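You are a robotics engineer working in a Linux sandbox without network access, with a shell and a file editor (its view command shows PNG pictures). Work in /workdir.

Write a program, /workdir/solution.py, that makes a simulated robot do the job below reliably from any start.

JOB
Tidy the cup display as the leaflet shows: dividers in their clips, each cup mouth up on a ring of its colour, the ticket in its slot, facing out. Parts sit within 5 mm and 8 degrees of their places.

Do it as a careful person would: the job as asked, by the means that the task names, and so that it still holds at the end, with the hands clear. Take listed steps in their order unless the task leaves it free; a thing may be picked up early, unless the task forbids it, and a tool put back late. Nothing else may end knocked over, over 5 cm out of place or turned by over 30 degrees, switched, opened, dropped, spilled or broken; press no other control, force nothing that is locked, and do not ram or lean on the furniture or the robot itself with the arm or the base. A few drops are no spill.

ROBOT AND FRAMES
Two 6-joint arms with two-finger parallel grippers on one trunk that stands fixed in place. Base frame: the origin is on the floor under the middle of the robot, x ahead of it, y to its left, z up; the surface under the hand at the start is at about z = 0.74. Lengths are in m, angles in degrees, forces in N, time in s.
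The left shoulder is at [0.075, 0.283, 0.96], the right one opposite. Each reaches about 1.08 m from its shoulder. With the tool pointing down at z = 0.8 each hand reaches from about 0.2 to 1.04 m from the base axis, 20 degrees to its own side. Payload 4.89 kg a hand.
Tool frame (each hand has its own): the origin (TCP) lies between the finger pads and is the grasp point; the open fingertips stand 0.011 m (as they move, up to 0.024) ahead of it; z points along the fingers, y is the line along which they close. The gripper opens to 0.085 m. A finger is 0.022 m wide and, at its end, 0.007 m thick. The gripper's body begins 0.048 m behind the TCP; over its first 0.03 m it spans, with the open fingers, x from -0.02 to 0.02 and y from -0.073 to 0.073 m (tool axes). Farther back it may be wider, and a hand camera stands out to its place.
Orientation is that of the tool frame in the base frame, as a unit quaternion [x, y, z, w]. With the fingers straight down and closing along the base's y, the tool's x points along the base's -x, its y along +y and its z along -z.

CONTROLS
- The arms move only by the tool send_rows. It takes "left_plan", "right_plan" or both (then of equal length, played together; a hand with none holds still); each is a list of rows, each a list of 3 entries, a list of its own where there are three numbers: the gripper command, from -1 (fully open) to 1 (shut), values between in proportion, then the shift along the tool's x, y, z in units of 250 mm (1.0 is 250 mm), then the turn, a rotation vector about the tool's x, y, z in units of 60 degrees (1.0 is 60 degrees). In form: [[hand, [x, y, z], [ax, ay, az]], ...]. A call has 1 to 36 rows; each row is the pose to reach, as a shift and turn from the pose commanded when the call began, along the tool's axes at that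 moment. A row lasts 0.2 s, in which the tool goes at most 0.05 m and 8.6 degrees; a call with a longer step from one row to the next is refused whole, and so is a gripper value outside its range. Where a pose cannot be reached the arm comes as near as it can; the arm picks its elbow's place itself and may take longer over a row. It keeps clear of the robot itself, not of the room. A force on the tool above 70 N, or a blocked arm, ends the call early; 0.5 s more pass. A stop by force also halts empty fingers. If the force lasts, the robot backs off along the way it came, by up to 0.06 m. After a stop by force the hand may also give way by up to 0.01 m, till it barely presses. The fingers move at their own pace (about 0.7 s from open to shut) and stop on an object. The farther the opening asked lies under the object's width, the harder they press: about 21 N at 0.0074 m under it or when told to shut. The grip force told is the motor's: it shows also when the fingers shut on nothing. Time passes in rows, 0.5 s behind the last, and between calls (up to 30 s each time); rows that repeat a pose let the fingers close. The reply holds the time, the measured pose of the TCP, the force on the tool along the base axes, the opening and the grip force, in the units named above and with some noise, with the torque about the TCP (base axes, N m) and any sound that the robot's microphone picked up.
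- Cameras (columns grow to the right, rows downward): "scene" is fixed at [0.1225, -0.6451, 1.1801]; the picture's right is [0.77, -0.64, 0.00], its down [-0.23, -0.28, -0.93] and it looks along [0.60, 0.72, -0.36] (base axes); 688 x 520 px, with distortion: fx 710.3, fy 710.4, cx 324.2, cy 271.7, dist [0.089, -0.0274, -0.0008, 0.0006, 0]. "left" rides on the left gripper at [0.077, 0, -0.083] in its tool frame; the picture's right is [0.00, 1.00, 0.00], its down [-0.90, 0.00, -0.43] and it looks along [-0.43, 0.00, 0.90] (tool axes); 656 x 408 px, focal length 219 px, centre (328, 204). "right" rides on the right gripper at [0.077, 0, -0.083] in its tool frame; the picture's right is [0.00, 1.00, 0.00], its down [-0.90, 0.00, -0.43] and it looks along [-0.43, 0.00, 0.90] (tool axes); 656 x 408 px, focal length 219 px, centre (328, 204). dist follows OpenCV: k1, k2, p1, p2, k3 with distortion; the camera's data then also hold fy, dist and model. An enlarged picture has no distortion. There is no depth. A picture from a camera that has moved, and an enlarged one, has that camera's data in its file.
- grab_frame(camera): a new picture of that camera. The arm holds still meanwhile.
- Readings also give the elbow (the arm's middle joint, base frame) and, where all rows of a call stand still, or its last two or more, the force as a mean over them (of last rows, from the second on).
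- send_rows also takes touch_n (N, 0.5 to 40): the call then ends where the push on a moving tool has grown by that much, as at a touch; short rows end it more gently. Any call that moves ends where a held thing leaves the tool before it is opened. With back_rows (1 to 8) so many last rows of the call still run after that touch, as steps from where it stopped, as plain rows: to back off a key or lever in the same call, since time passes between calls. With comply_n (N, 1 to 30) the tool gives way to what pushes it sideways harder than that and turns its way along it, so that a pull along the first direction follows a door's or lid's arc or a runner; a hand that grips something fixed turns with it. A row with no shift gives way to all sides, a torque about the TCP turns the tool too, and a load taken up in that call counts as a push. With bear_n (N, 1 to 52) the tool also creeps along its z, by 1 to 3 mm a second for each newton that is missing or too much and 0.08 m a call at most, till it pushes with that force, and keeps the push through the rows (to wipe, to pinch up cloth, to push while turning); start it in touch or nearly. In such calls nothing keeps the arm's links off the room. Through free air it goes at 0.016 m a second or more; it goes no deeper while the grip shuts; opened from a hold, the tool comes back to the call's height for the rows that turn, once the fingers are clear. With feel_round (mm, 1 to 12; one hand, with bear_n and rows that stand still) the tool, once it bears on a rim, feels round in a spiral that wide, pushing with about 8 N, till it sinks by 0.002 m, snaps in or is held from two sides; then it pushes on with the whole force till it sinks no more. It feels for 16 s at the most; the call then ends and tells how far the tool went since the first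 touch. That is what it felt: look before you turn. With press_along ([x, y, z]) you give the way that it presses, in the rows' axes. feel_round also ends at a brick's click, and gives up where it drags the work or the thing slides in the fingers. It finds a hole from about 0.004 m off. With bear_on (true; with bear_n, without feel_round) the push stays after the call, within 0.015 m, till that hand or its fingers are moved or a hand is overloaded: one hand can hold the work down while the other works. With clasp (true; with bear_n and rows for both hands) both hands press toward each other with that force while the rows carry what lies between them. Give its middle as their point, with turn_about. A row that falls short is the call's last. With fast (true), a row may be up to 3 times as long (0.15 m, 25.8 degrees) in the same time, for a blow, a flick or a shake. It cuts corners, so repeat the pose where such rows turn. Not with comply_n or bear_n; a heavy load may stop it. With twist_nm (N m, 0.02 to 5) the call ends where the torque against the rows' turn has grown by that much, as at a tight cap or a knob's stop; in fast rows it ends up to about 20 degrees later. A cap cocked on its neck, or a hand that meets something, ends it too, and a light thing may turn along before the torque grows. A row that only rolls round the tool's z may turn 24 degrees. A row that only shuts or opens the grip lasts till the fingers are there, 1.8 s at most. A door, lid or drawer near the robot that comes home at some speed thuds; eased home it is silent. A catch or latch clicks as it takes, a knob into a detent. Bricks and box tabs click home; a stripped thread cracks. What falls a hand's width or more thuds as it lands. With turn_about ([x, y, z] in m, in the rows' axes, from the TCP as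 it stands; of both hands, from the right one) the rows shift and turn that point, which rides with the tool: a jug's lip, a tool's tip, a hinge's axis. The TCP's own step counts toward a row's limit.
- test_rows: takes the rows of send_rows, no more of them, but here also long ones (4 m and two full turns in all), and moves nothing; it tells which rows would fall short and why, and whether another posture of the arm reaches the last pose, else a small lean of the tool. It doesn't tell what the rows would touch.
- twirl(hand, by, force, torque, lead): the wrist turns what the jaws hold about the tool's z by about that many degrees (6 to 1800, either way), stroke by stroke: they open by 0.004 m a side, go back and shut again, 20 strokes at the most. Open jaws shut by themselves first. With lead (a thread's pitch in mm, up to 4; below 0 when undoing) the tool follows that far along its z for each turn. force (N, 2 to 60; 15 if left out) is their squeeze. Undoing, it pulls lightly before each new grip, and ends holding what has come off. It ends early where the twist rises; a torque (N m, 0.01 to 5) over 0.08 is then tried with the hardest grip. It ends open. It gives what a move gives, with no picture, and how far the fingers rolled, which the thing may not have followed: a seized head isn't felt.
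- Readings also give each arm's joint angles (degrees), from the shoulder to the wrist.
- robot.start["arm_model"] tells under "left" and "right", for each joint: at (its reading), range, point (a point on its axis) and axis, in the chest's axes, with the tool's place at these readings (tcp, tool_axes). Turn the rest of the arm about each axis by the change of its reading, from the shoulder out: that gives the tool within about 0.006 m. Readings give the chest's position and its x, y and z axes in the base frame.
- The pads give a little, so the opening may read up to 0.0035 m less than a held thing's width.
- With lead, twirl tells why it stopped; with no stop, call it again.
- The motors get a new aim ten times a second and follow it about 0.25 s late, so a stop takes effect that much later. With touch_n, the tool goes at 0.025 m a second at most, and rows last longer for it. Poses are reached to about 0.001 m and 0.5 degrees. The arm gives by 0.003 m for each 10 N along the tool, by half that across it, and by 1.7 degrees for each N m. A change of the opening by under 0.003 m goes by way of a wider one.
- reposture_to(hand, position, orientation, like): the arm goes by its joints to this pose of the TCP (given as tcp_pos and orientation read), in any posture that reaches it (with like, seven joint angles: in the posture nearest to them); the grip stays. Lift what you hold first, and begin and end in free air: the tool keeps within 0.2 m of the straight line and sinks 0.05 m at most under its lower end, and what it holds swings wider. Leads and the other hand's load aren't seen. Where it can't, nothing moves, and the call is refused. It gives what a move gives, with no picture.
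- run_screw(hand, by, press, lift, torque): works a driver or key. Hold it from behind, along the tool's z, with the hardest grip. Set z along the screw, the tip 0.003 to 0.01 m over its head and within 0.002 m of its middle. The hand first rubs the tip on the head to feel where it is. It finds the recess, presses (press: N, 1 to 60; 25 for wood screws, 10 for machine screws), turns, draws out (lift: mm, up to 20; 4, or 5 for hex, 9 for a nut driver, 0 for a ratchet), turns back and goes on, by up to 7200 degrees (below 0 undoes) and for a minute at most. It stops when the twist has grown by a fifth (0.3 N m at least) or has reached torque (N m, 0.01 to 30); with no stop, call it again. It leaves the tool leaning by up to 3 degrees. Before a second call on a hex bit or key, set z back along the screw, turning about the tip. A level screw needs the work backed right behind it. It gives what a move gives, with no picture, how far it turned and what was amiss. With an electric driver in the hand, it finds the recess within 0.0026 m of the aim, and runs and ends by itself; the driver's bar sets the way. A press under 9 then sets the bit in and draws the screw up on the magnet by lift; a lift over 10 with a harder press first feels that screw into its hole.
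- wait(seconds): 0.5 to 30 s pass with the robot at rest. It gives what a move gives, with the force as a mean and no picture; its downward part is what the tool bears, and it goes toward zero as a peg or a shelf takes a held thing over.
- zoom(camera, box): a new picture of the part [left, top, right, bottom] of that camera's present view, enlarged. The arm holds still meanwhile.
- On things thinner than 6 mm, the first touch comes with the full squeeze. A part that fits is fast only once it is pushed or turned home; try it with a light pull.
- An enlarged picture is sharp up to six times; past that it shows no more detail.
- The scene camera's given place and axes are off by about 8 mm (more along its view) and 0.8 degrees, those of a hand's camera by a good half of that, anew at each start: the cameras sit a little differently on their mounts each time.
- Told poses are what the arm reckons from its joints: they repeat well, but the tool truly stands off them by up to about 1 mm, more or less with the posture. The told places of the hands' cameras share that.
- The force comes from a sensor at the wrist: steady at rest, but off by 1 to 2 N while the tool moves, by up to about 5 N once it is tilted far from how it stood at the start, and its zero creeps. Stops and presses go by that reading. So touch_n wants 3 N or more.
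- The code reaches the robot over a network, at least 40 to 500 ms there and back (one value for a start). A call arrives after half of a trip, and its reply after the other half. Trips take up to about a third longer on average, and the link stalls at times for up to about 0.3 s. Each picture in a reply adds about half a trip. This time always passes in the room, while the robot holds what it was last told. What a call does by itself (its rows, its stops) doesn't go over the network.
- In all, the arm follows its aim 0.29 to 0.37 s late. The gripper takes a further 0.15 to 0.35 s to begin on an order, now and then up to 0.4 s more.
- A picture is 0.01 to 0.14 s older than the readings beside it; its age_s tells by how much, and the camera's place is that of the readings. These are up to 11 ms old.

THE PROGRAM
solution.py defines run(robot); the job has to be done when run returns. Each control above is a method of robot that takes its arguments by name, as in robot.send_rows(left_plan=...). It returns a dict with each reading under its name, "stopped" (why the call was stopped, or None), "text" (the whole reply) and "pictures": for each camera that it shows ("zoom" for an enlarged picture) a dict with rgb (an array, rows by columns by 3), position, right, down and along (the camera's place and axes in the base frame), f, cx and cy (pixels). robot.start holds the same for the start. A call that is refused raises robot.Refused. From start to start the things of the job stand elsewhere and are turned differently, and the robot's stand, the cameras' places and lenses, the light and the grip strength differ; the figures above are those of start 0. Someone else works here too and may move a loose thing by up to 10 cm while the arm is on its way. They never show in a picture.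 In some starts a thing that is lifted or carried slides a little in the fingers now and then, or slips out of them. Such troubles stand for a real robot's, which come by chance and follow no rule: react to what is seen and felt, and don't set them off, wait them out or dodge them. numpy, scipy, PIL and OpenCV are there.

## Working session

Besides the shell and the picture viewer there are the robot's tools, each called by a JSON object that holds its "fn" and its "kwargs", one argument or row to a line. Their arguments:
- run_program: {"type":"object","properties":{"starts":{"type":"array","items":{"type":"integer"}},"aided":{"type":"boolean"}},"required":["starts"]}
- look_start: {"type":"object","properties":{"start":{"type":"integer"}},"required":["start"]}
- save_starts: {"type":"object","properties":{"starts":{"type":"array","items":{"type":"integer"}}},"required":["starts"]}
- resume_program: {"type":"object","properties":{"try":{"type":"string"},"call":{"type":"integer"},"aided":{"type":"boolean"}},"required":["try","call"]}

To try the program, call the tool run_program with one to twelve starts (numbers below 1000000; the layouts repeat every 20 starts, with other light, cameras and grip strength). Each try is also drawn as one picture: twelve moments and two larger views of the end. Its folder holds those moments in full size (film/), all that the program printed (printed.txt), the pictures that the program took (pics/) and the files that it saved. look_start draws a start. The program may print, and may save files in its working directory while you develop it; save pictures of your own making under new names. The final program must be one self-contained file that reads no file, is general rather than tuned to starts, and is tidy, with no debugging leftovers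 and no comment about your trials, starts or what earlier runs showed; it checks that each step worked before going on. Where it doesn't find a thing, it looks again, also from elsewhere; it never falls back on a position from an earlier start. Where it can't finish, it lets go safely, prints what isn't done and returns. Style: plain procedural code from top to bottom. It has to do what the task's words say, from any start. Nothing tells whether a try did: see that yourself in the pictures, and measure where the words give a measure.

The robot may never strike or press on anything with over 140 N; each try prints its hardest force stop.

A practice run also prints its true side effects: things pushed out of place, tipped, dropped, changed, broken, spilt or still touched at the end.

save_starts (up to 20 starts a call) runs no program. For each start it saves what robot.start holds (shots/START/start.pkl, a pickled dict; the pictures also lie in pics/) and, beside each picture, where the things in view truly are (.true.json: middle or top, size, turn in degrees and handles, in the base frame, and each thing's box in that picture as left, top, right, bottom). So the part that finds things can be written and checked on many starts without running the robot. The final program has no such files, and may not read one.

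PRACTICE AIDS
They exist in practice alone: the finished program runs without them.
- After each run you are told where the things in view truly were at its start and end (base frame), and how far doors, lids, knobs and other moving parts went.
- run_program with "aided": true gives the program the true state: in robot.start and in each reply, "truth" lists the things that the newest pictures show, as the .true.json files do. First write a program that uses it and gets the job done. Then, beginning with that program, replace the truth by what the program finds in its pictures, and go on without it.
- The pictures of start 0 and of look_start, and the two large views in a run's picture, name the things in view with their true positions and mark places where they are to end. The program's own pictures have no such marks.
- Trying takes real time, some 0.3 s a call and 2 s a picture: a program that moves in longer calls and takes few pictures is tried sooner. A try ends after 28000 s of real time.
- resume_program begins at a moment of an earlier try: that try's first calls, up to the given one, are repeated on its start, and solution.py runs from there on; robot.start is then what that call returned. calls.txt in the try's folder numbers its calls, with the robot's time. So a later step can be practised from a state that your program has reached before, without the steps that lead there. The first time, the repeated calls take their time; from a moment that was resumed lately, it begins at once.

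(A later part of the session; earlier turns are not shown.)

```bash
cd /workdir && cat src/p2_vision.py
```

```text
# ---------------------------------------------------------------- pictures

def camera(view):
    return view.tool @ CAMERA @ S.mount[view.hand]


def project(view, points):
    """The pixels of points, and how far ahead of the camera they lie."""
    pose = camera(view)
    local = (points - pose[:3, 3]) @ pose[:3, :3]
    depth = np.maximum(local[..., 2], 1e-3)
    return local[..., :2] / depth[..., None] * view.f + view.centre, depth


def pixel(image, pixels):
    rows, columns = image.shape
    return image[np.clip(pixels[..., 1] + 0.5, 0, rows - 1).astype(int),
                 np.clip(pixels[..., 0] + 0.5, 0, columns - 1).astype(int)]


def view_of(hand, picture, within=np.inf):
    """A picture as maps of light and of each colour, with the part that the robot leaves free up to that depth."""
    axes = np.array([picture["right"], picture["down"], picture["along"]]).T
    pose = tool(hand)
    pose[:3, :3] = Rotation.from_matrix(axes @ CAMERA[:3, :3].T).as_matrix()
    view = SimpleNamespace(hand=hand, tool=pose, f=picture["f"], centre=np.array([picture["cx"], picture["cy"]]) - 0.5)
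    rgb = cv2.GaussianBlur(picture["rgb"].astype(np.float32) + 1, (0, 0), 0.6)
    free = np.ones(rgb.shape[:2], np.uint8)
    balls = np.vstack([placed(pose, gripper_balls(opening(hand))[:-4]),
                       robot_balls(OTHER[hand], tool(OTHER[hand]), opening(OTHER[hand]))])
    for centre, depth, radius in zip(*project(view, balls[:, :3]), balls[:, 3]):
        if radius + 0.015 < depth < within and length(centre - view.centre) < 2.5 * view.f:
            cv2.circle(free, tuple(centre.round().astype(int).tolist()), int((radius + 0.002) / depth * view.f), 0, -1)
    beside = cv2.erode(free, np.ones((61, 61))) == 0
    black = cv2.dilate(np.uint8(beside & (rgb.max(2) < 0.25 * np.percentile(rgb, 80))), np.ones((5, 5)))
    view.free = np.pad(((free > 0) & (black == 0))[3:-3, 3:-3], 3)
    if hand not in S.white:
        plain = rgb[view.free & (rgb.min(2) > 0.7 * rgb.max(2))]
        S.white[hand] = np.median(plain[plain[:, 1] > np.median(plain[:, 1])], axis=0)
    rgb = rgb / S.white[hand]
    hue, saturation, value = cv2.split(cv2.cvtColor(rgb, cv2.COLOR_RGB2HSV))
    view.maps, view.shows = {"light": np.log(rgb.mean(2) + 0.05) * 0.6, "dark": -rgb.min(2)}, {}
    for colour, (middle, spread) in HUES.items():
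        match = np.clip((spread - abs(wrapped(hue - middle))) / 5 + 0.5, 0, 1)
        view.maps[colour] = match * saturation * value
        view.shows[colour] = np.uint8((match > 0.5) & (saturation > 0.35) & (value > 0.1))
    return view


def look(hand, target=None):
    """A new view. Given a target, the parts of the robot behind it don't count as in the way."""
    within = np.inf if target is None else (inverse(tool(hand) @ CAMERA) @ target.pose)[2, 3] - 0.005
    return view_of(hand, S.robot.grab_frame(camera=hand)["pictures"][hand], within)


def in_sight(view, points, solids=()):
    """Which points lie in the free part of the picture with none of the solids before them."""
    clear = pixel(view.free, project(view, points)[0])
    for solid in solids:
        eye = (camera(view)[:3, 3] - solid.pose[:3, 3]) @ solid.pose[:3, :3]
        rays = (points - solid.pose[:3, 3]) @ solid.pose[:3, :3] - eye + 1e-9
        near, far = (-solid.half - eye) / rays, (solid.half - eye) / rays
        enter, leave = np.minimum(near, far).max(-1), np.maximum(near, far).min(-1)
        clear = clear & ~((enter < leave) & (enter < 0.995) & (leave > 0))
    return clear


# ---------------------------------------------------------------- fitting outlines to edges

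def cup_outline(cup, eye):
    """Edges as (map, points, their direction, the side on which the map is lower)."""
    edges = []
    off_axis, cone = length(eye[:2]), cup_radius(eye[2])
    if off_axis - cone > 0.15 * length(eye):
        span = np.degrees(np.arccos(np.clip(cone / off_axis, -1, 1)))
        heights = np.linspace(-0.02, 0.022, 8)
        for side in (-1, 1):
            out = toward(heading(eye) + side * span)
            edges.append((cup.colour, np.outer(cup_radius(heights), out) + np.outer(heights, UP), UP + 0.1 * out, out))
        out = toward(heading(eye) + np.linspace(-0.75, 0.75, 10) * span)
        overhang = 0.0012 * np.clip(eye[2] / off_axis, 0, 2)
        for height, side in ((CUP_PRINT[0], -1), (CUP_PRINT[1] - overhang, 1)):
            edges.append((cup.colour, out * cup_radius(height) + height * UP, np.cross(UP, out), side * UP))
    if eye[2] - CUP_HALF > 0.35 * length(eye):
        out = toward(np.arange(0, 360, 6))
        edges.append(("light", out * (CUP_RIM - 0.0023) + (CUP_HALF - 0.0008) * UP, np.cross(UP, out), -out))
    return edges


def plate_outline(plate, eye):
    half, axes, edges = PLATE_HALF[plate.kind], np.eye(3), []
    for (a, b), sign_a, sign_b in product(((0, 1), (0, 2), (1, 2)), (-1, 1), (-1, 1)):
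        if (sign_a * eye[a] > half[a]) != (sign_b * eye[b] > half[b]):
            along, out = axes[3 - a - b], sign_a * axes[a] + sign_b * axes[b]
            shares = np.linspace(-0.85, 0.85, int(np.clip(along @ half * 800, 2, 20)))
            edges.append(("red", (out + np.outer(shares, along)) * half, along, out))
    return edges


def shelf_outline(shelf, eye):
    out = toward(np.arange(0, 360, 15))
    return [("dark", ring + out * radius, np.cross(UP, out), side * out)
            for ring in RINGS for radius, side in zip(RING_RADII, (-1, 1))]


def find_edges(view, thing, reach, solids):
    """Seeks the thing's outline within reach of where it is expected.

    Gives the outline's points in the thing's frame, for each the normal of the plane through the
    camera and the edge found, in the camera's frame, and whether an edge was there at all.
    """
    outline = {"cup": cup_outline, "shelf": shelf_outline}.get(thing.kind, plate_outline)
    found = [np.zeros((0, 7))]
    for name, points, along, out in outline(thing, (inverse(thing.pose) @ camera(view))[:3, 3]):
        pixels, depth = project(view, carried(thing.pose, points))
        tangent = unit(project(view, carried(thing.pose, points + 1e-4 * along))[0] - pixels)
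        normal = tangent[:, ::-1] * [1, -1]
        normal *= np.sign(((project(view, carried(thing.pose, points + 1e-4 * out))[0] - pixels) * normal).sum(1))[:, None]
        span = float(np.clip(reach * view.f / np.median(depth), 2, 40))
        offsets = np.arange(-int(2 * span) - 2, int(2 * span) + 3) / 2
        spots = pixels[:, None] + normal[:, None] * offsets[:, None]
        profile = sum(ndimage.map_coordinates(view.maps[name], (spots + side * tangent[:, None]).T[::-1], order=1).T
                      for side in (-1, 0, 1)) / 3
        drop = -ndimage.gaussian_filter1d(profile, 1.2, axis=1, order=1, mode="nearest") * 2
        peaks = (drop[:, 1:-1] > drop[:, :-2]) & (drop[:, 1:-1] >= drop[:, 2:]) & pixel(view.free, spots[:, 1:-1])
        strength = drop[:, 1:-1] * peaks
        best = (strength * np.exp(-(offsets[1:-1] / span) ** 2)).argmax(1)
        before, peak, after = (drop[np.arange(len(best)), best + k] for k in range(3))
        offset = offsets[best + 1] + np.clip((after - before) / (4 * (2 * peak - before - after) + 1e-9), -0.25, 0.25)
        ray = np.c_[(pixels + normal * offset[:, None] - view.centre) / view.f, np.ones(len(best))]
        plane = unit(np.cross(ray, np.c_[tangent, np.zeros(len(best))]))
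        there = strength[np.arange(len(best)), best] > 0.02
        found.append(np.c_[points, plane, there][in_sight(view, carried(thing.pose, points), solids)])
    found = np.vstack(found)
    return found[:, :3], found[:, 3:6], found[:, 6] > 0


def edge_misses(view, pose, points, planes):
    """How far the points lie off their edges, in units of what a picture can tell."""
    local = carried(inverse(camera(view)) @ pose, points)
    return (local * planes).sum(1) / np.hypot(0.0004, 0.5 * local[:, 2] / view.f)


def nudge(values):
    return shift(values[:3]) @ turn(values[3:])


def fit(thing, views, play, solids=(), reaches=(0.009, 0.005, 0.0025), frame=None):
    """Moves the thing's outline onto the edges that the views show.

    play tells how far it may shift along and turn about the axes of the frame, which are the
    base's unless given. Returns the fitted thing, with the share of its outline that was seen.
    """
    thing = SimpleNamespace(**vars(thing))
    frame = shift(thing.pose[:3, 3]) if frame is None else frame
    start, free = inverse(frame) @ thing.pose, np.flatnonzero(play)
    scales = np.diag(play)[free]
    values = np.zeros(len(free))
    for reach in reaches:
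        edges = [(view, *find_edges(view, thing, reach, solids)) for view in views]

        def misses(trial):
            pose = frame @ nudge(trial @ scales) @ start
            return np.concatenate([edge_misses(view, pose, points[there], planes[there])
                                   for view, points, planes, there in edges] + [trial])

        for _ in range(3 if len(free) else 0):
            now = misses(values)
            slopes = np.array([(misses(values + 1e-3 * axis) - now) / 1e-3 for axis in np.eye(len(free))])
            weights = 1 / (1 + (now * 0.002 / reach) ** 2)
            weights[-len(free):] = 1
            values = values - np.linalg.solve(slopes * weights @ slopes.T, slopes * weights @ now)
        thing.pose = frame @ nudge(values @ scales) @ start
    hits = np.concatenate([there & (abs(edge_misses(view, thing.pose, points, planes)) < 2)
                           for view, points, planes, there in edges])
    thing.expected, thing.seen = len(hits), hits.sum() / max(len(hits), 15)
    return thing


# ---------------------------------------------------------------- finding the shelf

def plan_map(view, image, spots):
    """What an image shows at spots of the room, and whether they are in the free part of it."""
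    pixels = project(view, spots)[0]
    return pixel(image, pixels), pixel(view.free, pixels)


def tally(views, masks, spots):
    """For each spot, in how many views it falls on the mask, and in how many on their free part."""
    counts = np.zeros((2,) + spots.shape[:-1], np.float32)
    for view, mask in zip(views, masks):
        shown, free = plan_map(view, mask, spots)
        counts += shown * free, free
    return counts


def search_shelf(view):
    """The shelf by its nine rings, but for which side is its front. None if they don't show."""
    cell = 0.002
    spots = grid(np.arange(0.2, 1.15, cell), np.arange(-0.6, 0.6, cell), [S.table + FLOOR])[:, :, 0]
    radius = length(grid(np.arange(-15, 16), np.arange(-15, 16))) * cell
    ring = np.float32(np.exp(-((radius - np.mean(RING_RADII)) / 0.003) ** 2))
    shade, free = plan_map(view, view.maps["dark"], spots)
    likeness = np.pad(cv2.matchTemplate(shade, ring, cv2.TM_CCOEFF_NORMED), 15) * free
    likeness = cv2.dilate(likeness, np.ones((3, 3))) * 0.8 + 0.2 * likeness
    best = (0.72, None)
    for yaw in range(-45, 45, 2):
        steps = np.round(carried(about("z", yaw), RINGS)[:, :2] / cell).astype(int)
        total = sum(np.roll(likeness, -step, (0, 1)) for step in steps) / len(RINGS)
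        if total.max() > best[0]:
            best = (total.max(), shift(spots[np.unravel_index(total.argmax(), total.shape)]) @ about("z", yaw))
    if best[1] is None:
        return None
    shelf = SimpleNamespace(kind="shelf", pose=best[1], likeness=best[0])
    return fit(shelf, [view], [0.01, 0.01, 0, 0, 0, 3], reaches=(0.006, 0.003))


def face_shelf(views):
    """Turns the shelf's frame by quarters till the ticket's dark holder lies at its front."""
    sides = S.shelf.pose @ about("z", np.arange(4) * 90)
    holder = grid([SLOT_X - 0.003, SLOT_X + 0.003], np.linspace(-0.03, 0.03, 9), [SLOT_DEPTH]).reshape(-1, 3)
    shades = [plan_map(view, view.maps["dark"], carried(sides, holder)) for view in views]
    darkness = sum(((shade + 1) * free).sum(1) for shade, free in shades) / (sum(free.sum(1) for _, free in shades) + 1e-9)
    S.shelf.pose = sides[darkness.argmax()]


def ring_colours(views):
    circle = toward(np.arange(0, 360, 10)) * np.mean(RING_RADII)
    spots = carried(S.shelf.pose, RINGS[:, None] + circle)
    amounts = [sum(plan_map(view, view.maps[colour] * view.free, spots)[0].sum(1) for view in views) for colour in CUP_COLOURS]
    return [CUP_COLOURS[index] for index in np.argmax(amounts, axis=0)]


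def calibrate(views):
    """Finds how the two cameras sit on their mounts, together with the shelf's pose."""
    start, values = S.shelf.pose, np.zeros(16)
    scales = np.array([0.01, 0.01, 0.005, 3] + 2 * [0.005, 0.005, 0.008, 0.7, 0.7, 0.7])

    def adopt(trial):
        real = trial * scales
        S.shelf.pose = start @ shift(real[:3]) @ about("z", real[3])
        S.mount = {"left": nudge(real[4:10]), "right": nudge(real[10:])}

    def misses(trial, edges):
        adopt(trial)
        return np.concatenate([edge_misses(view, S.shelf.pose, points[there], planes[there])
                               for view, points, planes, there in edges] + [trial])

    for reach in (0.01, 0.008, 0.005, 0.003, 0.002):
        edges = [(view, *find_edges(view, S.shelf, reach, ())) for view in views]
        values = least_squares(misses, values, args=(edges,), loss="soft_l1", f_scale=reach * 300, max_nfev=12).x
        adopt(values)
    S.table = S.shelf.pose[2, 3] - FLOOR
    return np.median(abs(misses(values, edges)))


def shelf_solids():
    return [solid_box(S.shelf.pose, low, high) for low, high in SHELF_PARTS]


# ---------------------------------------------------------------- finding the leaflet

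def find_leaflet(views):
    """The leaning plane behind the shelf on which the pictures of all views agree, as a frame at its foot."""
    prints = [cv2.GaussianBlur(view.maps["light"], (0, 0), 2) - cv2.GaussianBlur(view.maps["light"], (0, 0), 6) for view in views]
    x, y = S.shelf.pose[:2, 3]
    sheet = grid([0], np.arange(-0.42, 0.42, 0.005), np.arange(0.08, LEAFLET_LENGTH, 0.005))[0]

    def frame(values):
        return shift([values[0] / 100, y, S.table]) @ about("z", values[1]) @ about("y", values[2])

    def agreement(values):
        shades, free = np.array([plan_map(view, image, carried(frame(values), sheet)) for view, image in zip(views, prints)]).swapaxes(0, 1)
        shades = np.clip(shades, -0.05, 0.05) * free
        columns = (shades.sum(0) ** 2 - (shades ** 2).sum(0)).sum(1) / ((free.sum(0) ** 2).sum(1) + 50)
        return np.convolve(columns, np.ones(round(LEAFLET_WIDTH / 0.005)), "same")

    foot = max(np.arange(x * 100 + 10, x * 100 + 40, 0.7), key=lambda foot: agreement([foot, 0, 30]).max())
    simplex = np.array([foot, 0, 30]) + np.vstack([np.zeros(3), np.diag([0.5, 2, 2])])
    values = minimize(lambda trial: -agreement(trial).max(), simplex[0], method="Nelder-Mead",
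                      options={"initial_simplex": simplex, "maxfev": 60}).x
    middle = sheet[agreement(values).argmax(), 0, 1]
    return frame(values) @ shift([0, middle, 0])


# ---------------------------------------------------------------- finding the dividers and the ticket

def search_rack(kind, views, obstacles):
    """Thin red plates of this kind that stand in the rack, the best first."""
    cell, half = 0.002, PLATE_HALF[kind]
    top = S.table + RACK_FLOOR + 2 * half[2]
    spots = grid(np.arange(0.3, 1.05, cell), np.arange(-0.7, 0.7, cell), [top - 0.006, top + 0.008])
    shown, free = tally(views, [cv2.dilate(view.shows["red"], np.ones((3, 3))) for view in views], spots)
    red = np.float32(0.5 ** (free - shown) * (free > 1))
    reach = int(half[0] / cell) + 10
    offsets = grid(np.arange(-reach, reach + 1), np.arange(-reach, reach + 1), [0])[:, :, 0] * cell
    best, best_yaw, plates = np.zeros(spots.shape[:2]), np.zeros(spots.shape[:2]), []
    for yaw in range(-90, 90, 3):
        along, across = abs(offsets @ toward(yaw)), abs(offsets @ toward(yaw + 90))
        line = (along < half[0]) & (across < 0.0015)
        flanks = (along < half[0]) & (abs(across - 0.011) < 0.0015)
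        ends = (abs(along - half[0] - 0.01) < 0.007) & (across < 0.0015)
        kernel = line / line.sum() - flanks / flanks.sum() - 0.5 * ends / ends.sum()
        score = cv2.filter2D(red[..., 0], -1, kernel) - cv2.filter2D(red[..., 1], -1, line / line.sum())
        best, best_yaw = np.maximum(best, score), np.where(score > best, yaw, best_yaw)
    while best.max() > 0.2 and len(plates) < 3:
        index = np.unravel_index(best.argmax(), best.shape)
        pose = shift([*spots[index][0, :2], top - half[2]]) @ about("z", best_yaw[index])
        plates.append(SimpleNamespace(kind=kind, pose=pose, read=kind == "divider"))
        local = abs(carried(inverse(pose), spots[:, :, 0]))
        best[(local[..., 0] < 2 * half[0]) & (local[..., 1] < 0.025)] = 0
    return [fit(plate, views, [0.01, 0.01, 0.0001, 0.5, 0.1, 3],
                obstacles + rack_under(plate) + [solid_of(other) for other in plates if other is not plate]) for plate in plates]


def rack_under(plate):
    half = PLATE_HALF[plate.kind]
    foot = shift([*plate.pose[:2, 3], S.table]) @ about("z", heading(plate.pose[:3, 0]))
    return [solid_box(foot, [-half[0] - beyond, -wide, 0], [half[0] + beyond, wide, high])
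            for beyond, wide, high in ((0.002, 0.0048, 0.026), (0.02, 0.024, RACK_FLOOR))]


def unexplained_red(view):
    """The red of a view with the print filled in, and the part of the view that no cup or known plate covers."""
    red = ndimage.binary_fill_holes(view.shows["red"])
    cups, plates = sum(view.shows[colour] for colour in CUP_COLOURS), np.zeros(red.shape, np.uint8)
    for thing in S.things:
        if thing.kind == "cup":
            cover, points = cups, thing_balls(thing)[:, :3] * 1.15
        else:
            cover, points = plates, grid([-1, 1], [-1, 1], [-1, 1]).reshape(-1, 3) * (PLATE_HALF[thing.kind] + 0.002)
        corners, depth = project(view, carried(thing.pose, points))
        if depth.min() > 0.03:
            cv2.fillConvexPoly(cover, cv2.convexHull(np.int32(corners)), 1)
    telling = view.free & (plates == 0) & (red | (cups == 0))
    return red & telling, telling


def plate_likeness(kind, poses, views, masks):
    """How well plates at the poses explain the red: 1 if it is all over their faces and nowhere round them."""
    face = grid(np.linspace(-1, 1, 7), [0], np.linspace(-1, 1, 4)).reshape(-1, 3)
    border = face[abs(face).max(1) > 0.99]
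    points = carried(poses, np.vstack([face * (PLATE_HALF[kind] - 0.004), border * (PLATE_HALF[kind] + 0.006)]))
    sums = np.zeros((2, 2, len(poses)))
    for view, (red, telling) in zip(views, masks):
        rays, pixels = camera(view)[:3, 3] - poses[:, :3, 3], project(view, points)[0]
        weights = pixel(telling, pixels) * (abs((unit(rays) * poses[:, :3, 1]).sum(1)) * (0.3 / length(rays)) ** 2)[:, None]
        shown = pixel(red, pixels) * weights
        for part, columns in enumerate((slice(len(face)), slice(len(face), None))):
            sums[part] += shown[:, columns].sum(1), weights[:, columns].sum(1)
    return sums[0, 0] / (sums[0, 1] + 3) - (sums[1, 0] + 1) / (sums[1, 1] + 3)


def search_fallen(kind, views, obstacles):
    """A plate of this kind in any pose besides the known ones, or None."""
    masks = [unexplained_red(view) for view in views]
    spots = grid(np.arange(0.25, 1.1, 0.012), np.arange(-0.6, 0.6, 0.012), S.table + np.arange(0.004, 0.1, 0.017)).reshape(-1, 3)
    shown, free = np.sum([[plan_map(view, image, spots)[0] for image in mask] for view, mask in zip(views, masks)], axis=0)
    share = shown / (free + 1) * (np.min([distance_to(solid, spots) for solid in S.fixed], axis=0) > 0.005)
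    turns = (about("z", np.arange(0, 180, 15))[:, None] @ about("x", [0, 45, 70, 90, 110, 135])).reshape(-1, 4, 4)
    poses = shift(S.chance.choice(spots[share >= 0.6 * share.max()], 9000)) @ S.chance.choice(turns, 9000)
    for spread in np.geomspace(1, 0.1, 9):
        scores = plate_likeness(kind, poses, views, masks)
        best = poses[np.argsort(-scores)[:30]]
        steps = S.chance.normal(size=(30, 30, 6)) * spread * np.repeat([0.008, 0.7 / length(PLATE_HALF[kind])], 3)
        poses = np.concatenate([best, (best @ shift(steps[..., :3]) @ turn(steps[..., 3:])).reshape(-1, 4, 4)])
    plate = settle_plate(SimpleNamespace(kind=kind, pose=best[0], read=False), views, obstacles)
    return plate if scores.max() > 0.45 and plate.seen > 0.6 else None


def fit_plate(plate, views, obstacles, play=(0.005, 0.005, 0.005, 5, 5, 5)):
    return fit(plate, views, play, obstacles, reaches=(0.006, 0.004, 0.0025), frame=plate.pose)


def settle_plate(plate, views, obstacles):
    """Fits a plate in any pose, and takes it as flat on its floor if it very nearly is."""
    free = fit_plate(plate, views, obstacles)
    spot, axes, half = free.pose[:3, 3], free.pose[:3, :3], PLATE_HALF[plate.kind]
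    height = floor_under([spot])[0] + half[1]
    if abs(spot[2] - height) + abs(axes[2]) @ (half * [1, 0, 1]) > 0.004:
        return free
    free.pose = shift([*spot[:2], height]) @ about("z", heading(axes[:, 0])) @ about("x", 90 * np.sign(axes[2, 1]))
    return fit_plate(free, views, obstacles, [0.003, 0, 0.003, 0, 2, 0])


def read_print(plate, views, obstacles):
    """Turns the plate's frame so that z points to its top and y out of a printed face, if the views show that.

    A divider has a border along its foot, the ticket a line of letters under its top.
    """
    (x, y, _), (height, clear) = PLATE_HALF[plate.kind], PRINT_LINE[plate.kind]
    poses = plate.pose @ turn([[0, 0, 0], [0, 180, 0], [0, 0, 180], [180, 0, 0]])
    points = carried(poses[:, None], grid(np.arange(-0.8 * x, 0.8 * x, 0.001), [y], height + np.array([-0.0015, 0, 0.0015]))[:, 0])
    sums = np.zeros((2, len(poses)))
    for view in views:
        rays, shade = camera(view)[:3, 3] - poses[:, :3, 3], plan_map(view, view.maps["light"], points)[0]
        sharpness = np.maximum((unit(rays) * poses[:, :3, 1]).sum(1), 0) * (0.22 / length(rays)) ** 2
        weights = in_sight(view, points, obstacles) * sharpness[:, None, None] ** 2
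        marks = np.minimum(abs(shade - ndimage.median_filter(shade, (1, 13, 1))), 0.06)
        sums += (marks * weights).mean((1, 2)), weights.mean((1, 2))
    contrast = sums[0] / (sums[1] + 0.02)
    best = contrast.argmax()
    if contrast[best] > max(clear, 2 * contrast[best ^ 1]):
        plate.pose, plate.read = poses[best], True


# ---------------------------------------------------------------- finding the cups

def resting_poses(floor):
    """A cup upright, upside down, and lying every way round, over the origin."""
    lying = raised(about("z", np.arange(0, 360, 20)) @ about("y", CUP_LYING[0]), CUP_LYING[1])
    return raised(np.concatenate([raised(about("y", [0, 180]), CUP_HALF), lying]), floor)


def cup_likeness(colour, poses, views):
    """How well cups at the poses explain the colour: 1 if it is all over their walls and nowhere beside."""
    out = toward(np.arange(0, 360, 36))
    wall = np.vstack([out * cup_radius(z) + z * UP for z in (-0.019, 0.002, 0.022)])
    normals = np.vstack([out] * 3)
    halo = wall + 0.007 * normals
    ends = np.vstack([out[::2] * 0.65 * cup_radius(z) + z * UP for z in (-0.034, 0.034)])
    points = carried(poses, np.vstack([wall, halo, ends]))
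    sums = np.zeros((2, 2, len(poses)))
    for view in views:
        eye = np.einsum("ni,nij->nj", camera(view)[:3, 3] - poses[:, :3, 3], poses[:, :3, :3])
        facing = unit(eye) @ (normals - 0.1 * UP).T
        weights = np.c_[np.maximum(facing, 0), 0.5 * (abs(facing) < 0.4), unit(eye)[:, 2:] * np.sign(ends[:, 2]) > -0.1]
        pixels = project(view, points)[0]
        others = sum(view.shows[name] for name in HUES if name != colour)
        weights = weights * pixel(view.free & (others < 0.5), pixels) * (0.3 / length(eye))[:, None] ** 2
        shown = pixel(view.shows[colour], pixels) * weights
        for part, columns in enumerate((slice(len(wall)), slice(len(wall), None))):
            sums[part] += shown[:, columns].sum(1), weights[:, columns].sum(1)
    return sums[0, 0] / (sums[0, 1] + 3) - sums[1, 0] / (sums[1, 1] + 3)


def floor_under(spots):
    local = carried(inverse(S.shelf.pose), np.asarray(spots))
    low, high = SHELF_PARTS[0]
    return S.table + FLOOR * ((local[..., :2] > low[:2]) & (local[..., :2] < high[:2])).all(-1)


def fit_cup(cup, views, obstacles=(), **options):
    """Fits a cup that rests as it did before."""
    upright = abs(cup.pose[2, 2]) > 0.95
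    return fit(cup, views, [0.01, 0.01, 0, 0, 0, 0 if upright else 15], obstacles, **options)


def settle_cup(cup, views, obstacles):
    """Fits a cup in any pose, and takes it as at rest on its floor if it very nearly is."""
    cup = fit_cup(cup, views, obstacles, reaches=(0.012, 0.008))
    free = fit(cup, views, [0.01, 0.01, 0.005, 10, 10, 10], obstacles)
    x, y, z = free.pose[:3, 3]
    rests = resting_poses(floor_under([[x, y, z]])[0])[:3]
    rests = shift([x, y, 0]) @ about("z", heading(free.pose[:3, 2])) @ rests
    rest = rests[abs(tilt(rests) - tilt(free.pose)).argmin()]
    if abs(tilt(rest) - tilt(free.pose)) > 7 or abs(rest[2, 3] - z) > 0.004:
        free.pose = shift([x, y, z]) @ about("z", heading(free.pose[:3, 2])) @ about("y", tilt(free.pose))
        return free
    free.pose = rest
    return fit_cup(free, views, obstacles, reaches=(0.004, 0.0025))


def search_cups(colour, views, count, known):
    """Up to count cups of this colour besides the known things."""
    spots = grid(np.arange(0.25, 1.12, 0.009), np.arange(-0.6, 0.7, 0.009), [S.table + 0.022]).reshape(-1, 3)
    blobs = [cv2.dilate(cv2.erode(view.shows[colour], np.ones((3, 3))), np.ones((9, 9))) for view in views]
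    shown, free = tally(views, blobs, spots)
    spots = spots[shown > 0.25 * free + 0.3]
    poses = (shift(np.c_[spots[:, :2], floor_under(spots)])[:, None] @ resting_poses(0)).reshape(-1, 4, 4)
    scores = np.concatenate([cup_likeness(colour, poses[first:first + 4000], views) for first in range(0, len(poses) + 1, 4000)])
    cups = []
    obstacles = shelf_solids() + [solid_of(thing) for thing in known]
    for thing in known:
        scores[distance_to(solid_of(thing), poses[:, :3, 3]) < 0.012] = 0
    while len(cups) < count and scores.max(initial=0) > 0.25:
        near = length(poses[:, :3, 3] - poses[scores.argmax(), :3, 3]) < 0.04
        best = poses[scores.argmax()]
        askew = poses[(scores * near * (abs(poses[:, :3, 2] @ best[:3, 2]) < 0.6)).argmax()]
        flipped = poses[(scores * near * (poses[:, :3, 2] @ best[:3, 2] < -0.85)).argmax()]
        fits = [settle_cup(SimpleNamespace(kind="cup", colour=colour, pose=pose), views, obstacles) for pose in (best, askew, flipped)]
        cup = max(fits, key=lambda cup: cup.seen + cup_likeness(colour, cup.pose[None], views)[0])
        scores[near] = 0
        if cup.seen > 0.45 and all(length(cup.pose[:3, 3] - other.pose[:3, 3]) > 0.03 for other in cups):
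            cups.append(cup)
    return cups
```

```bash
cd /workdir && cat src/p3_plan.py
```

```text
# ---------------------------------------------------------------- getting about

def solids(*left_out):
    """All that the robot has to keep clear of."""
    things = [thing for thing in S.things if not any(thing is other for other in left_out)]
    table = solid_box(np.eye(4), [0.1, -2, 0], [2, 2, S.table])
    return [table] + S.fixed + S.racks + (shelf_solids() if S.shelf else []) + [solid_of(thing) for thing in things]


def line_over(hand, goal, vias, winding):
    start, end = tool_values(tool(hand)), tool_values(goal)
    end[5] = start[5] + wrapped(end[5] - start[5]) + 360 * winding
    corners = np.array([start[:2], *vias, end[:2]])
    marks = np.r_[0, np.cumsum(length(np.diff(corners, axis=0)) + 1e-6)]
    count = int(max(marks[-1] / 0.025, length((end - start)[3:]) / 7)) + 2
    values = np.linspace(start, end, count)
    for axis in (0, 1):
        values[:, axis] = np.interp(np.linspace(0, marks[-1], count), marks, corners[:, axis])
    return tool_pose(values)


def line_of_joints(hand, goal):
    start, end = posture(hand, np.array([tool(hand), goal]))[0]
    return tool_at(hand, np.linspace(start, end, int(abs(end - start).sum() / 6) + 2))


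def route(hand, poses, load, obstacles):
    """The line of poses raised just enough to pass over the obstacles, with its cost. None if that can't be done."""
    if abs(np.diff(posture(hand, poses)[0][:, 5])).max() > 90:
        return None
    lifts = np.arange(0, 0.34, 0.015)
    ladder = raised(poses[:, None], lifts)
    balls = robot_balls(hand, ladder, max(opening(hand), S.width[hand]))
    if load is not None:
        balls = np.concatenate([balls, placed(ladder, load)], -2)
    blocked = clearance(balls, obstacles, 0.02) < 0.016
    if blocked[:, -1].any():
        return None
    needed = (blocked * (lifts + 0.015)).max(1)
    tops = ndimage.maximum_filter1d(needed, 3)
    order = np.arange(len(poses))
    tops = (tops - 0.02 * abs(order[:, None] - order)).max(1)
    poses = raised(poses, tops)
    apart = gap_between_arms(hand, np.array([tool(hand), *poses]), tool(OTHER[hand]))
    if not reaches(hand, poses, -4)[1:].all() or apart.min() < min(0.01, apart[0] - 0.002):
        return None
    return len(poses) * 0.025 + tops.sum() * 0.4, poses


def best_route(hand, goal, load=None, left_out=()):
    obstacles = solids(*left_out)
    middle = (tool(hand)[:2, 3] + goal[:2, 3]) / 2
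    detours = [[middle + offset] for offset in ([-0.12, 0], [-0.24, 0], [0, 0.15], [0, -0.15], [0.12, 0])]
    best = None
    for vias in [[]] + detours:
        for winding in (0, 1, -1):
            found = route(hand, line_over(hand, goal, vias, winding), load, obstacles)
            if found and (best is None or found[0] < best[0]):
                best = found
        if best and best[1][:, 2, 3].max() < max(tool(hand)[2, 3], goal[2, 3]) + 0.1:
            break
    best = best or route(hand, line_of_joints(hand, goal), load, obstacles)
    return best[1] if best else None


def free_route(hand, goal, load=None, left_out=()):
    path = best_route(hand, goal, load, left_out)
    if path is None:
        raise Trouble(f"the {hand} hand has no free way")
    return path


def travel(hand, goal):
    """Takes the empty hand over all that stands in between to the goal."""
    path = free_route(hand, goal)
    if path[0][2, 3] > tool(hand)[2, 3] + 0.002:
        move(hand, path[0])
    move(hand, *path[1:], path[-1], goal, step=0.045)


def parking(hand):
    return tool_pose([0.42, 0.5 * SIDE[hand], S.table + 0.27, 0, 0, 0])


def park(hand):
    if length((tool(hand) - parking(hand))[:3, 3]) > 0.02:
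        travel(hand, parking(hand))


def park_both():
    for hand in sorted(SIDE, key=lambda hand: best_route(hand, parking(hand)) is None):
        park(hand)


def roomy(hand, poses):
    """Which poses the hand can go to with room to spare, also for the other hand to set down what it holds."""
    good = reaches(hand, poses, 3) & (gap_between_arms(hand, poses, tool(OTHER[hand])) > 0.03)
    if S.holding:
        good &= gap_between_arms(hand, poses, S.holding.goal @ S.holding.hold) > 0.035
    return good & (clearance(robot_balls(hand, poses, S.width[hand]), solids()) > 0.02)


def viewpoints(hand, target, distances):
    """The free poses whose camera has the target clear of the fingers, and from which side each sees it."""
    spin, lean_x, lean_y, aside, distance = grid(np.arange(-180, 180, 30), [-22, 0, 22], [-25, 0, 22],
                                                 [-0.8, -0.4, 0, 0.4, 0.8], distances).reshape(-1, 5).T
    sight = unit(np.c_[np.full_like(aside, -0.14), aside, np.ones_like(aside)])
    poses = shift(target) @ about("z", spin) @ TOOL_DOWN @ about("x", lean_x) @ about("y", lean_y)
    poses = poses @ shift(-CAMERA[:3, 3] - sight * distance[:, None])
    poses = poses[roomy(hand, poses)]
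    return poses, unit((poses @ CAMERA)[:, :3, 3] - target)


def aim_camera(hand, target, sides, distance=0.24):
    """Brings the hand's camera to see the target from as near to one of the sides as it can. False if it can't at all."""
    poses, seen_from = viewpoints(hand, target, [distance, 1.25 * distance])
    astray = np.degrees(np.arccos(np.clip(seen_from @ unit(np.array(sides, float)).T, -1, 1))).min(1)
    rolls = abs(posture(hand, poses)[0][:, 5] - posture(hand, tool(hand))[0][5])
    cost = astray + 0.1 * rolls + 0.15 * tilt(poses @ TOOL_DOWN) + 60 * length((poses @ CAMERA)[:, :3, 3] - target)
    for pose in poses[np.argsort(cost)[:5]]:
        if best_route(hand, pose) is not None:
            travel(hand, pose)
            return True
    return False


def look_at(hand, target, sides, distance=0.24):
    if not aim_camera(hand, target, sides, distance):
        raise Trouble(f"the {hand} hand can't get a view")
    return look(hand)


# ---------------------------------------------------------------- choosing grasps

def rim_grips():
    """Ways to pinch a cup's wall at the rim, one finger inside. Even the hardest squeeze does no harm there."""
    grips, depth = [], 0.021
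    for lean, flip in product((0, -10, 10, -20, 20), (0, 180)):
        sin, cos = np.sin(np.radians(lean)), np.cos(np.radians(lean))
        span = FINGER_WIDTH / 2 * (1 / cos + cos) + depth * abs(sin)
        inward = span ** 2 / (16 * CUP_RIM)
        aside = (depth - FINGER_WIDTH / 2 * abs(sin) / cos) * sin / 2
        wall = shift([0, cup_radius(CUP_HALF) - inward, CUP_HALF]) @ about("x", -CUP_SLOPE) @ TOOL_DOWN
        pose = wall @ shift([-aside, 0, 0]) @ about("y", lean) @ shift((depth - finger_tip(0)) * UP) @ about("z", flip)
        grips.append(SimpleNamespace(pose=pose, cost=abs(lean) * 0.1, open=0.02, shut=0, span=0))
    return grips


def body_grips(leans):
    """Ways to hold a cup gently across its body, with the tool leaning so far from its mouth."""
    grips = []
    for (depth, gap, cost), lean in product(((0.013, 0.067, 0), (0.008, 0.059, 2)), (*leans, *np.negative(leans))):
        width = 2 * cup_radius(0.002 + FINGER_WIDTH / 2 / np.sin(np.radians(abs(lean))))
        pose = shift(0.002 * UP) @ TOOL_DOWN @ about("y", lean) @ shift((depth - finger_tip(width)) * UP)
        grips.append(SimpleNamespace(pose=pose, cost=cost + abs(abs(lean) - 60) * 0.03, open=gap, span=width))
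    return grips


def end_grips():
    """Ways to hold a lying cup gently by its mouth and its foot, for where there is no room beside it."""
    return [SimpleNamespace(pose=about("z", roll) @ about("y", 90) @ about("z", flip) @ shift(-finger_tip(2 * CUP_HALF) * UP),
                            cost=3 + 0.03 * abs(roll), open=2 * CUP_HALF + 0.01, span=2 * CUP_HALF)
            for roll, flip in product((0, -15, 15, -30, 30, -45, 45), (90, -90))]


def plate_grips(kind, shares=(0,)):
    """Ways to pinch a plate's top edge, at these shares of the way from its middle to its ends."""
    height, width = {"divider": (0.035, 0.022), "ticket": (0.027, 0.014)}[kind]
    leans = {"divider": (0, -10, 10, -20, 20, -28, 28), "ticket": (0, -10, 10, -20, 20)}[kind]
    return [SimpleNamespace(pose=shift([share * PLATE_HALF[kind][0], 0, height]) @ TOOL_DOWN @ about("y", lean),
                            cost=abs(lean) * 0.08 + 5 * abs(share), open=width, shut=0, span=0)
            for share, lean in product(shares, leans)]


def ease(hand, poses, width, obstacles):
    """How good each pose is to come down to and go up from; -inf where that can't be done."""
    scores = np.full(len(poses), -np.inf)
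    good = np.flatnonzero(reaches(hand, poses) & reaches(hand, raised(poses, 0.07)))
    balls = robot_balls(hand, raised(poses[good, None], np.array([0, 0.015, 0.035, 0.06])), width)
    gaps = clearance(balls, obstacles[1:], 0.012).min(1)
    above = (balls[..., 2] - balls[..., 3]).min((1, 2)) > S.table + 0.004
    apart = gap_between_arms(hand, raised(poses[good], 0.07), parking(OTHER[hand]))
    cramped = sum(~reaches(hand, raised(poses[good], 0.07), spare) for spare in (5, 12)) + (apart < 0.12)
    merit = 2.5 * np.log(np.maximum(gaps, 1e-4) / 0.012) - 0.6 * cramped
    scores[good] = np.where(above & (gaps > 0.0015) & (apart > 0.04), merit, -np.inf)
    return scores


def roll_of(hand, poses):
    return posture(hand, poses)[0][..., 5]


def strain(hand, poses):
    """How far the poses are from the hand's easy way of pointing down."""
    return (tilt(poses @ TOOL_DOWN) / 60) ** 2 + 0.004 * abs(roll_of(hand, poses))


def best_transfer(thing, grips, goals, costs=0):
    """The best hand, hold and goal to take the thing to one of the goal poses. None if there is none.

    After troubles in a row the choice is shaken, so that the same way isn't tried for ever.
    """
    obstacles = solids(thing)
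    spins = about("z", np.arange(0, 360, 10 if thing.kind == "cup" and abs(thing.pose[2, 2]) > 0.95 else 180))
    best = None
    for hand, grip in product(SIDE, grips):
        holds = spins @ grip.pose
        picks = ease(hand, thing.pose @ holds, grip.open, obstacles) - grip.cost - S.setbacks * S.chance.random(len(holds))
        if picks.max() <= (best.score if best else -np.inf):
            continue
        ends = goals @ (holds if thing.kind == "ticket" else holds[:1])[:, None]
        puts, rolls = np.array([ease(hand, poses, grip.open, obstacles) for poses in ends]), roll_of(hand, ends)
        turns = abs(roll_of(hand, thing.pose @ holds)[:, None] - rolls)
        scores = picks[:, None] + puts - costs - 0.006 * turns - 0.002 * abs(rolls)
        pick, put = np.unravel_index(scores.argmax(), scores.shape)
        if scores.max() > (best.score if best else -np.inf):
            goal = ends[min(pick, len(ends) - 1), put] @ inverse(holds[pick])
            best = SimpleNamespace(score=scores.max(), thing=thing, hand=hand, grip=grip, hold=holds[pick], goal=goal, final=True)
    return best


def spun(poses, step):
    """The poses turned every way about the vertical through each."""
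    poses = np.reshape(poses, (-1, 1, 4, 4))
    spots = shift(poses[..., :3, 3])
    return (spots @ about("z", np.arange(0, 360, step)) @ inverse(spots) @ poses).reshape(-1, 4, 4)


def free_spots(cup, hands, goal):
    """Spots on the table with room all round that the hands reach, and what each costs in way."""
    spots = grid(np.arange(*S.area[0], 0.025), np.arange(*S.area[1], 0.025), [S.table + CUP_HALF]).reshape(-1, 3)
    room = np.min([distance_to(solid, spots) for solid in solids(cup)[1:]], axis=0)
    way = length(spots - cup.pose[:3, 3]) + 0.6 * length(spots - goal[:3, 3])
    costs = 6 * way + 40 * np.maximum(0.1 - room, 0)
    handy = np.any([reaches(hand, raised(shift(spots) @ TOOL_DOWN, 0.1), 10) for hand in hands], axis=0)
    costs[(room < 0.055) | ~handy] = np.inf
    chosen = []
    for index in np.argsort(costs):
        if costs[index] < np.inf and len(chosen) < 10 and (length(spots[chosen] - spots[index]) > 0.07).all():
            chosen.append(index)
    return shift(spots[chosen] * [1, 1, 0]), costs[chosen]


def ease_of_any(hands, goals, grips, cup):
    obstacles = solids(cup)
    return np.max([ease(hand, goals @ grip.pose, grip.open, obstacles) for hand, grip in product(hands, grips)], axis=0)


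def plan_cup(cup, goal):
    """The next move of a cup: onto its ring if it can, else to where a hand that reaches the ring gets it."""
    plan = best_transfer(cup, rim_grips(), spun(goal, 10)) if cup.pose[2, 2] > 0.95 else None
    return plan or plan_aside(cup, [hand for hand in SIDE if ease_of_any([hand], spun(goal, 10), rim_grips(), cup).max() > -np.inf], goal)


def plan_aside(cup, hands, goal):
    """A move of a cup to a free spot that the hands reach: upright if it can, else lying."""
    upright = cup.pose[2, 2] > 0.95
    spots, costs = free_spots(cup, hands, goal)
    if not len(spots):
        return None
    standing, _, lying = (spun(spots @ rest, 30) for rest in resting_poses(S.table)[:3])
    costs = np.repeat(costs, 12)
    leans = [lean for lean in (60, 53, 67, 46, 74, 82, 90, 100, 112, 124, 136) if abs(lean - tilt(cup.pose)) < 65]
    grips = rim_grips() if upright else body_grips(leans)
    plan = best_transfer(cup, grips, standing, costs + 4)
    if not plan and not upright:
        plan = best_transfer(cup, grips + end_grips(), lying, costs + 12 - ease_of_any(SIDE, lying, body_grips([46]), cup))
    if plan:
        plan.final = False
    return plan


# ---------------------------------------------------------------- choosing how to pick up a fallen plate

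def edge_spots(plate, shares):
    """Frames along a plate's edges, z pointing inward and y out of its upper face, each with the way to the far edge."""
    x, _, z = PLATE_HALF[plate.kind]
    upper = about("z", 0 if plate.pose[2, 1] > 0 else 180)
    return [(upper @ about("y", angle) @ shift([share * (reach - 0.013), 0, half]) @ TOOL_DOWN, 2 * half)
            for angle, half, reach in ((0, z, x), (90, x, z), (180, z, x), (270, x, z)) for share in shares]


def edge_grip(plate, spot, across, slant, width, fingers, cost):
    """The tool at a slant to the plate, its lower pad just short of the edge. The far edge is the hinge for lifting."""
    lower = shift([0, -PLATE_HALF[plate.kind][1], 0])
    fingers = fingers @ shift(-finger_tip(width) * UP)
    return SimpleNamespace(pose=spot @ lower @ about("x", slant) @ shift([0, width / 2 - 0.0025, 0]) @ fingers, hold=spot @ fingers,
                           hinge=spot @ lower @ shift(across * UP), slant=slant, cost=cost, open=width, shut=0, span=0)


def scoop_grips(plate):
    """Ways to pinch an edge that has room for a finger under it."""
    grips = []
    for slant, depth, skew in product((0, 20, 35, 50), (0.018, 0.012, 0.008), (0, -25, 25)):
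        sunk = (depth + FINGER_WIDTH / 2 * np.sin(np.radians(abs(skew)))) * np.sin(np.radians(slant))
        width = 0.0025 + (0.008 + sunk) / np.cos(np.radians(slant))
        cost = 0.03 * slant + 0.02 * abs(skew) + 0.035 / depth
        grips += [edge_grip(plate, spot, across, slant, width, about("y", skew) @ shift(depth * UP) @ about("z", flip), cost + 6 * length(spot[:3, 3]))
                  for (spot, across), flip in product(edge_spots(plate, (0, -0.5, 0.5, -1, 1)), (0, 180))]
    return grips


def prop_grips(plate):
    """Ways to tip up a divider that lies flat: one fingertip presses on it and draws its edge against the other pad."""
    return [edge_grip(plate, spot, across, 88.5, width, shift(-0.0011 * UP) @ about("z", flip), 20 * abs(spot[0, 3]) + 100 * (0.08 - width))
            for (spot, across), width, flip in product(edge_spots(plate, (0, -0.3, 0.3, -0.6, 0.6)), (0.08, 0.064), (0, 180)) if across < 0.1]


def clamp_grips(plate):
    """Ways to hold the lying ticket by two opposite edges that leave room for the other hand at its top."""
    grips = []
    for (spot, across), lean, depth in product(edge_spots(plate, (-1, 0, 1)), (0, -20, 20), (0.0014, 0.006)):
        if (across > 0.05) == (abs(spot[0, 3] * spot[2, 3]) < 1e-6):
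            ahead = finger_tip(across) + FINGER_WIDTH / 2 * np.tan(np.radians(abs(lean)))
            pose = spot @ shift([0, -depth, across / 2]) @ about("x", 90) @ about("y", lean) @ shift(-ahead * UP)
            grips.append(SimpleNamespace(pose=pose, hold=pose, hinge=spot, slant=0, cost=0.05 * abs(lean) - 150 * depth - 40 * across + 6,
                                         open=across + 0.009, shut=across - 0.009, span=0))
    return grips


def swung(grip, angles):
    """How a plate moves, in its own frame, as the gripped edge goes up by the angles."""
    return grip.hinge @ about("x", angles) @ inverse(grip.hinge)


def rated(plate, grips, hand):
    """The grips that the hand can come to along its fingers' line, as plans, the best first."""
    plans, obstacles = [], solids(plate)
    for width in {grip.open for grip in grips}:
        alike = [grip for grip in grips if grip.open == width]
        poses = plate.pose @ np.array([grip.pose for grip in alike])
        ways = poses[:, None] @ shift(np.outer([0, -0.012, -0.03, -0.06], UP))
        ways = np.concatenate([ways, raised(ways[:, -1:], 0.04), raised(ways[:, :1], 0.2)], 1)
        good = np.flatnonzero(reaches(hand, ways, 4).all(1))
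        gaps = clearance(robot_balls(hand, ways[good], width), obstacles, 0.012).min(1)
        for index, gap in zip(good[gaps > -0.001], gaps[gaps > -0.001]):
            grip, pose = alike[index], poses[index]
            score = 1.5 * np.log(gap + 0.002) - grip.cost - strain(hand, pose) - S.setbacks * S.chance.random()
            plans.append(SimpleNamespace(score=score, thing=plate, hand=hand, grip=grip, hold=grip.pose, origin=None, final=False, prop=None))
    return sorted(plans, key=lambda plan: -plan.score)


def plan_propped(plate, prop, angle):
    """How the other hand picks up a divider that is propped up by the angle. None if there is no way."""
    pose, flat = plate.pose @ swung(prop.grip, angle), plate.pose
    there = pose @ prop.hold @ np.array([np.eye(4), BACK])
    balls = robot_balls(prop.hand, there[0], prop.grip.open)
    if not reaches(prop.hand, there, 4).all() or clearance(balls, solids(plate)) < 0.001:
        return None
    plate.pose = pose
    plans = rated(plate, scoop_grips(plate), OTHER[prop.hand])
    plate.pose = flat
    for plan in plans[:150]:
        pick = pose @ plan.hold
        apart = gap_between_arms(plan.hand, pick @ shift(-0.06 * UP), there).min()
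        if min(apart, gap_between(robot_balls(plan.hand, pick, plan.grip.open), balls)) > 0.02:
            plan.score, plan.prop, plan.prop_angle = plan.score + prop.score + 4, prop, angle
            return plan
    return None


def plan_pickup(plate):
    """The best plan to pick up a plate as it lies, or None."""
    grips = scoop_grips(plate) + (clamp_grips(plate) if plate.kind == "ticket" else [])
    plans = [plan for hand in SIDE for plan in rated(plate, grips, hand)[:1]]
    if plate.kind == "divider" and plate.pose[2, 3] < floor_under(plate.pose[None, :3, 3])[0] + 0.016:
        props = [prop for hand in SIDE for prop in rated(plate, prop_grips(plate), hand)[:14]]
        plans += [plan_propped(plate, prop, 30) or plan_propped(plate, prop, 22) or plan_propped(plate, prop, 15) for prop in props]
    return max(filter(None, plans), key=lambda plan: plan.score, default=None)


def held_out(plan):
    """The poses in free air between the arms in which a hand can hold out its plate, and what each costs."""
    leans = np.arange(-90, 91, 22.5)
    values = grid([0.46, 0.58], [-0.12, 0, 0.12], S.table + np.array([0.28, 0.38]), leans, leans, np.arange(0, 360, 30)).reshape(-1, 6)
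    tools = tool_pose(values) @ shift(-inverse(plan.hold)[:3, 3])
    tools = tools[reaches(plan.hand, tools, 12) & (tilt(tools @ TOOL_DOWN) < 95)]
    tools = tools[clearance(robot_balls(plan.hand, tools, plan.grip.open), solids(plan.thing)) > 0.04]
    return tools @ inverse(plan.hold), strain(plan.hand, tools)


def ease_of_hold(plan, goals):
    """Aims the plan at the goal that suits its hold best, and tells how well. Only a pinch near the top's middle will do."""
    if plan.grip.shut or abs(plan.hold[0, 3]) > 0.053 or tilt(plan.hold @ TOOL_DOWN) > 45:
        return -np.inf
    scores = ease(plan.hand, goals @ plan.hold, plan.grip.open, solids(plan.thing)) - 0.002 * abs(roll_of(plan.hand, goals @ plan.hold))
    plan.goal = goals[scores.argmax()]
    return scores.max()


def plan_handover(plan, goals):
    """Ways for the other hand to take the held plate, by its top if it can, each with a pose for that. The best come first."""
    plate, giver, taker = plan.thing, plan.hand, OTHER[plan.hand]
    poses, costs = held_out(plan)
    leaves = reaches(giver, poses @ plan.hold @ BACK, 8)
    poses, costs = poses[leaves], costs[leaves]
    fingers = placed(plan.hold, gripper_balls(plan.grip.open))
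    options = []
    longer = shift((PLATE_HALF[plate.kind] @ [1, 0, -1]) * UP)
    edges = [(np.eye(4), (0, -0.4, 0.4)), (about("y", 180), (0, -0.4, 0.4)), (about("y", 90) @ longer, [0]), (about("y", -90) @ longer, [0])]
    for grip, edge, flip in ((grip, edge, flip) for edge, shares in edges for grip in plate_grips(plate.kind, shares) for flip in (0, 180)):
        grip = SimpleNamespace(**vars(grip) | {"pose": edge @ grip.pose @ about("z", flip)})
        ways = grip.pose @ np.array([np.eye(4), shift(-0.04 * UP), BACK])
        if gap_between(placed(ways, gripper_balls(grip.open)), fingers).min() < 0.008:
            continue
        taking = SimpleNamespace(thing=plate, hand=taker, grip=grip, hold=grip.pose, origin=None, final=False)
        merit = max(ease_of_hold(taking, goals), -12) - grip.cost
        good = np.flatnonzero(reaches(taker, poses[:, None] @ ways, 12).all(1))
        picks = poses[good] @ grip.pose
        scores = merit - costs[good] - strain(taker, picks)
        gives = poses[good] @ plan.hold
        room = np.min([gap_between(arm_balls(taker, picks), arm_balls(giver, gives)) - 0.03,
                       gap_between_arms(taker, picks @ BACK, gives), gap_between_arms(giver, gives @ BACK, picks),
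                       clearance(robot_balls(taker, picks @ BACK, grip.open), solids(plate))], axis=0)
        options += [(scores[k], taking, poses[good[k]]) for k in np.argsort(-scores) if room[k] > 0.025][:3]
    return [option[1:] for option in sorted(options, key=lambda option: -option[0])]
```

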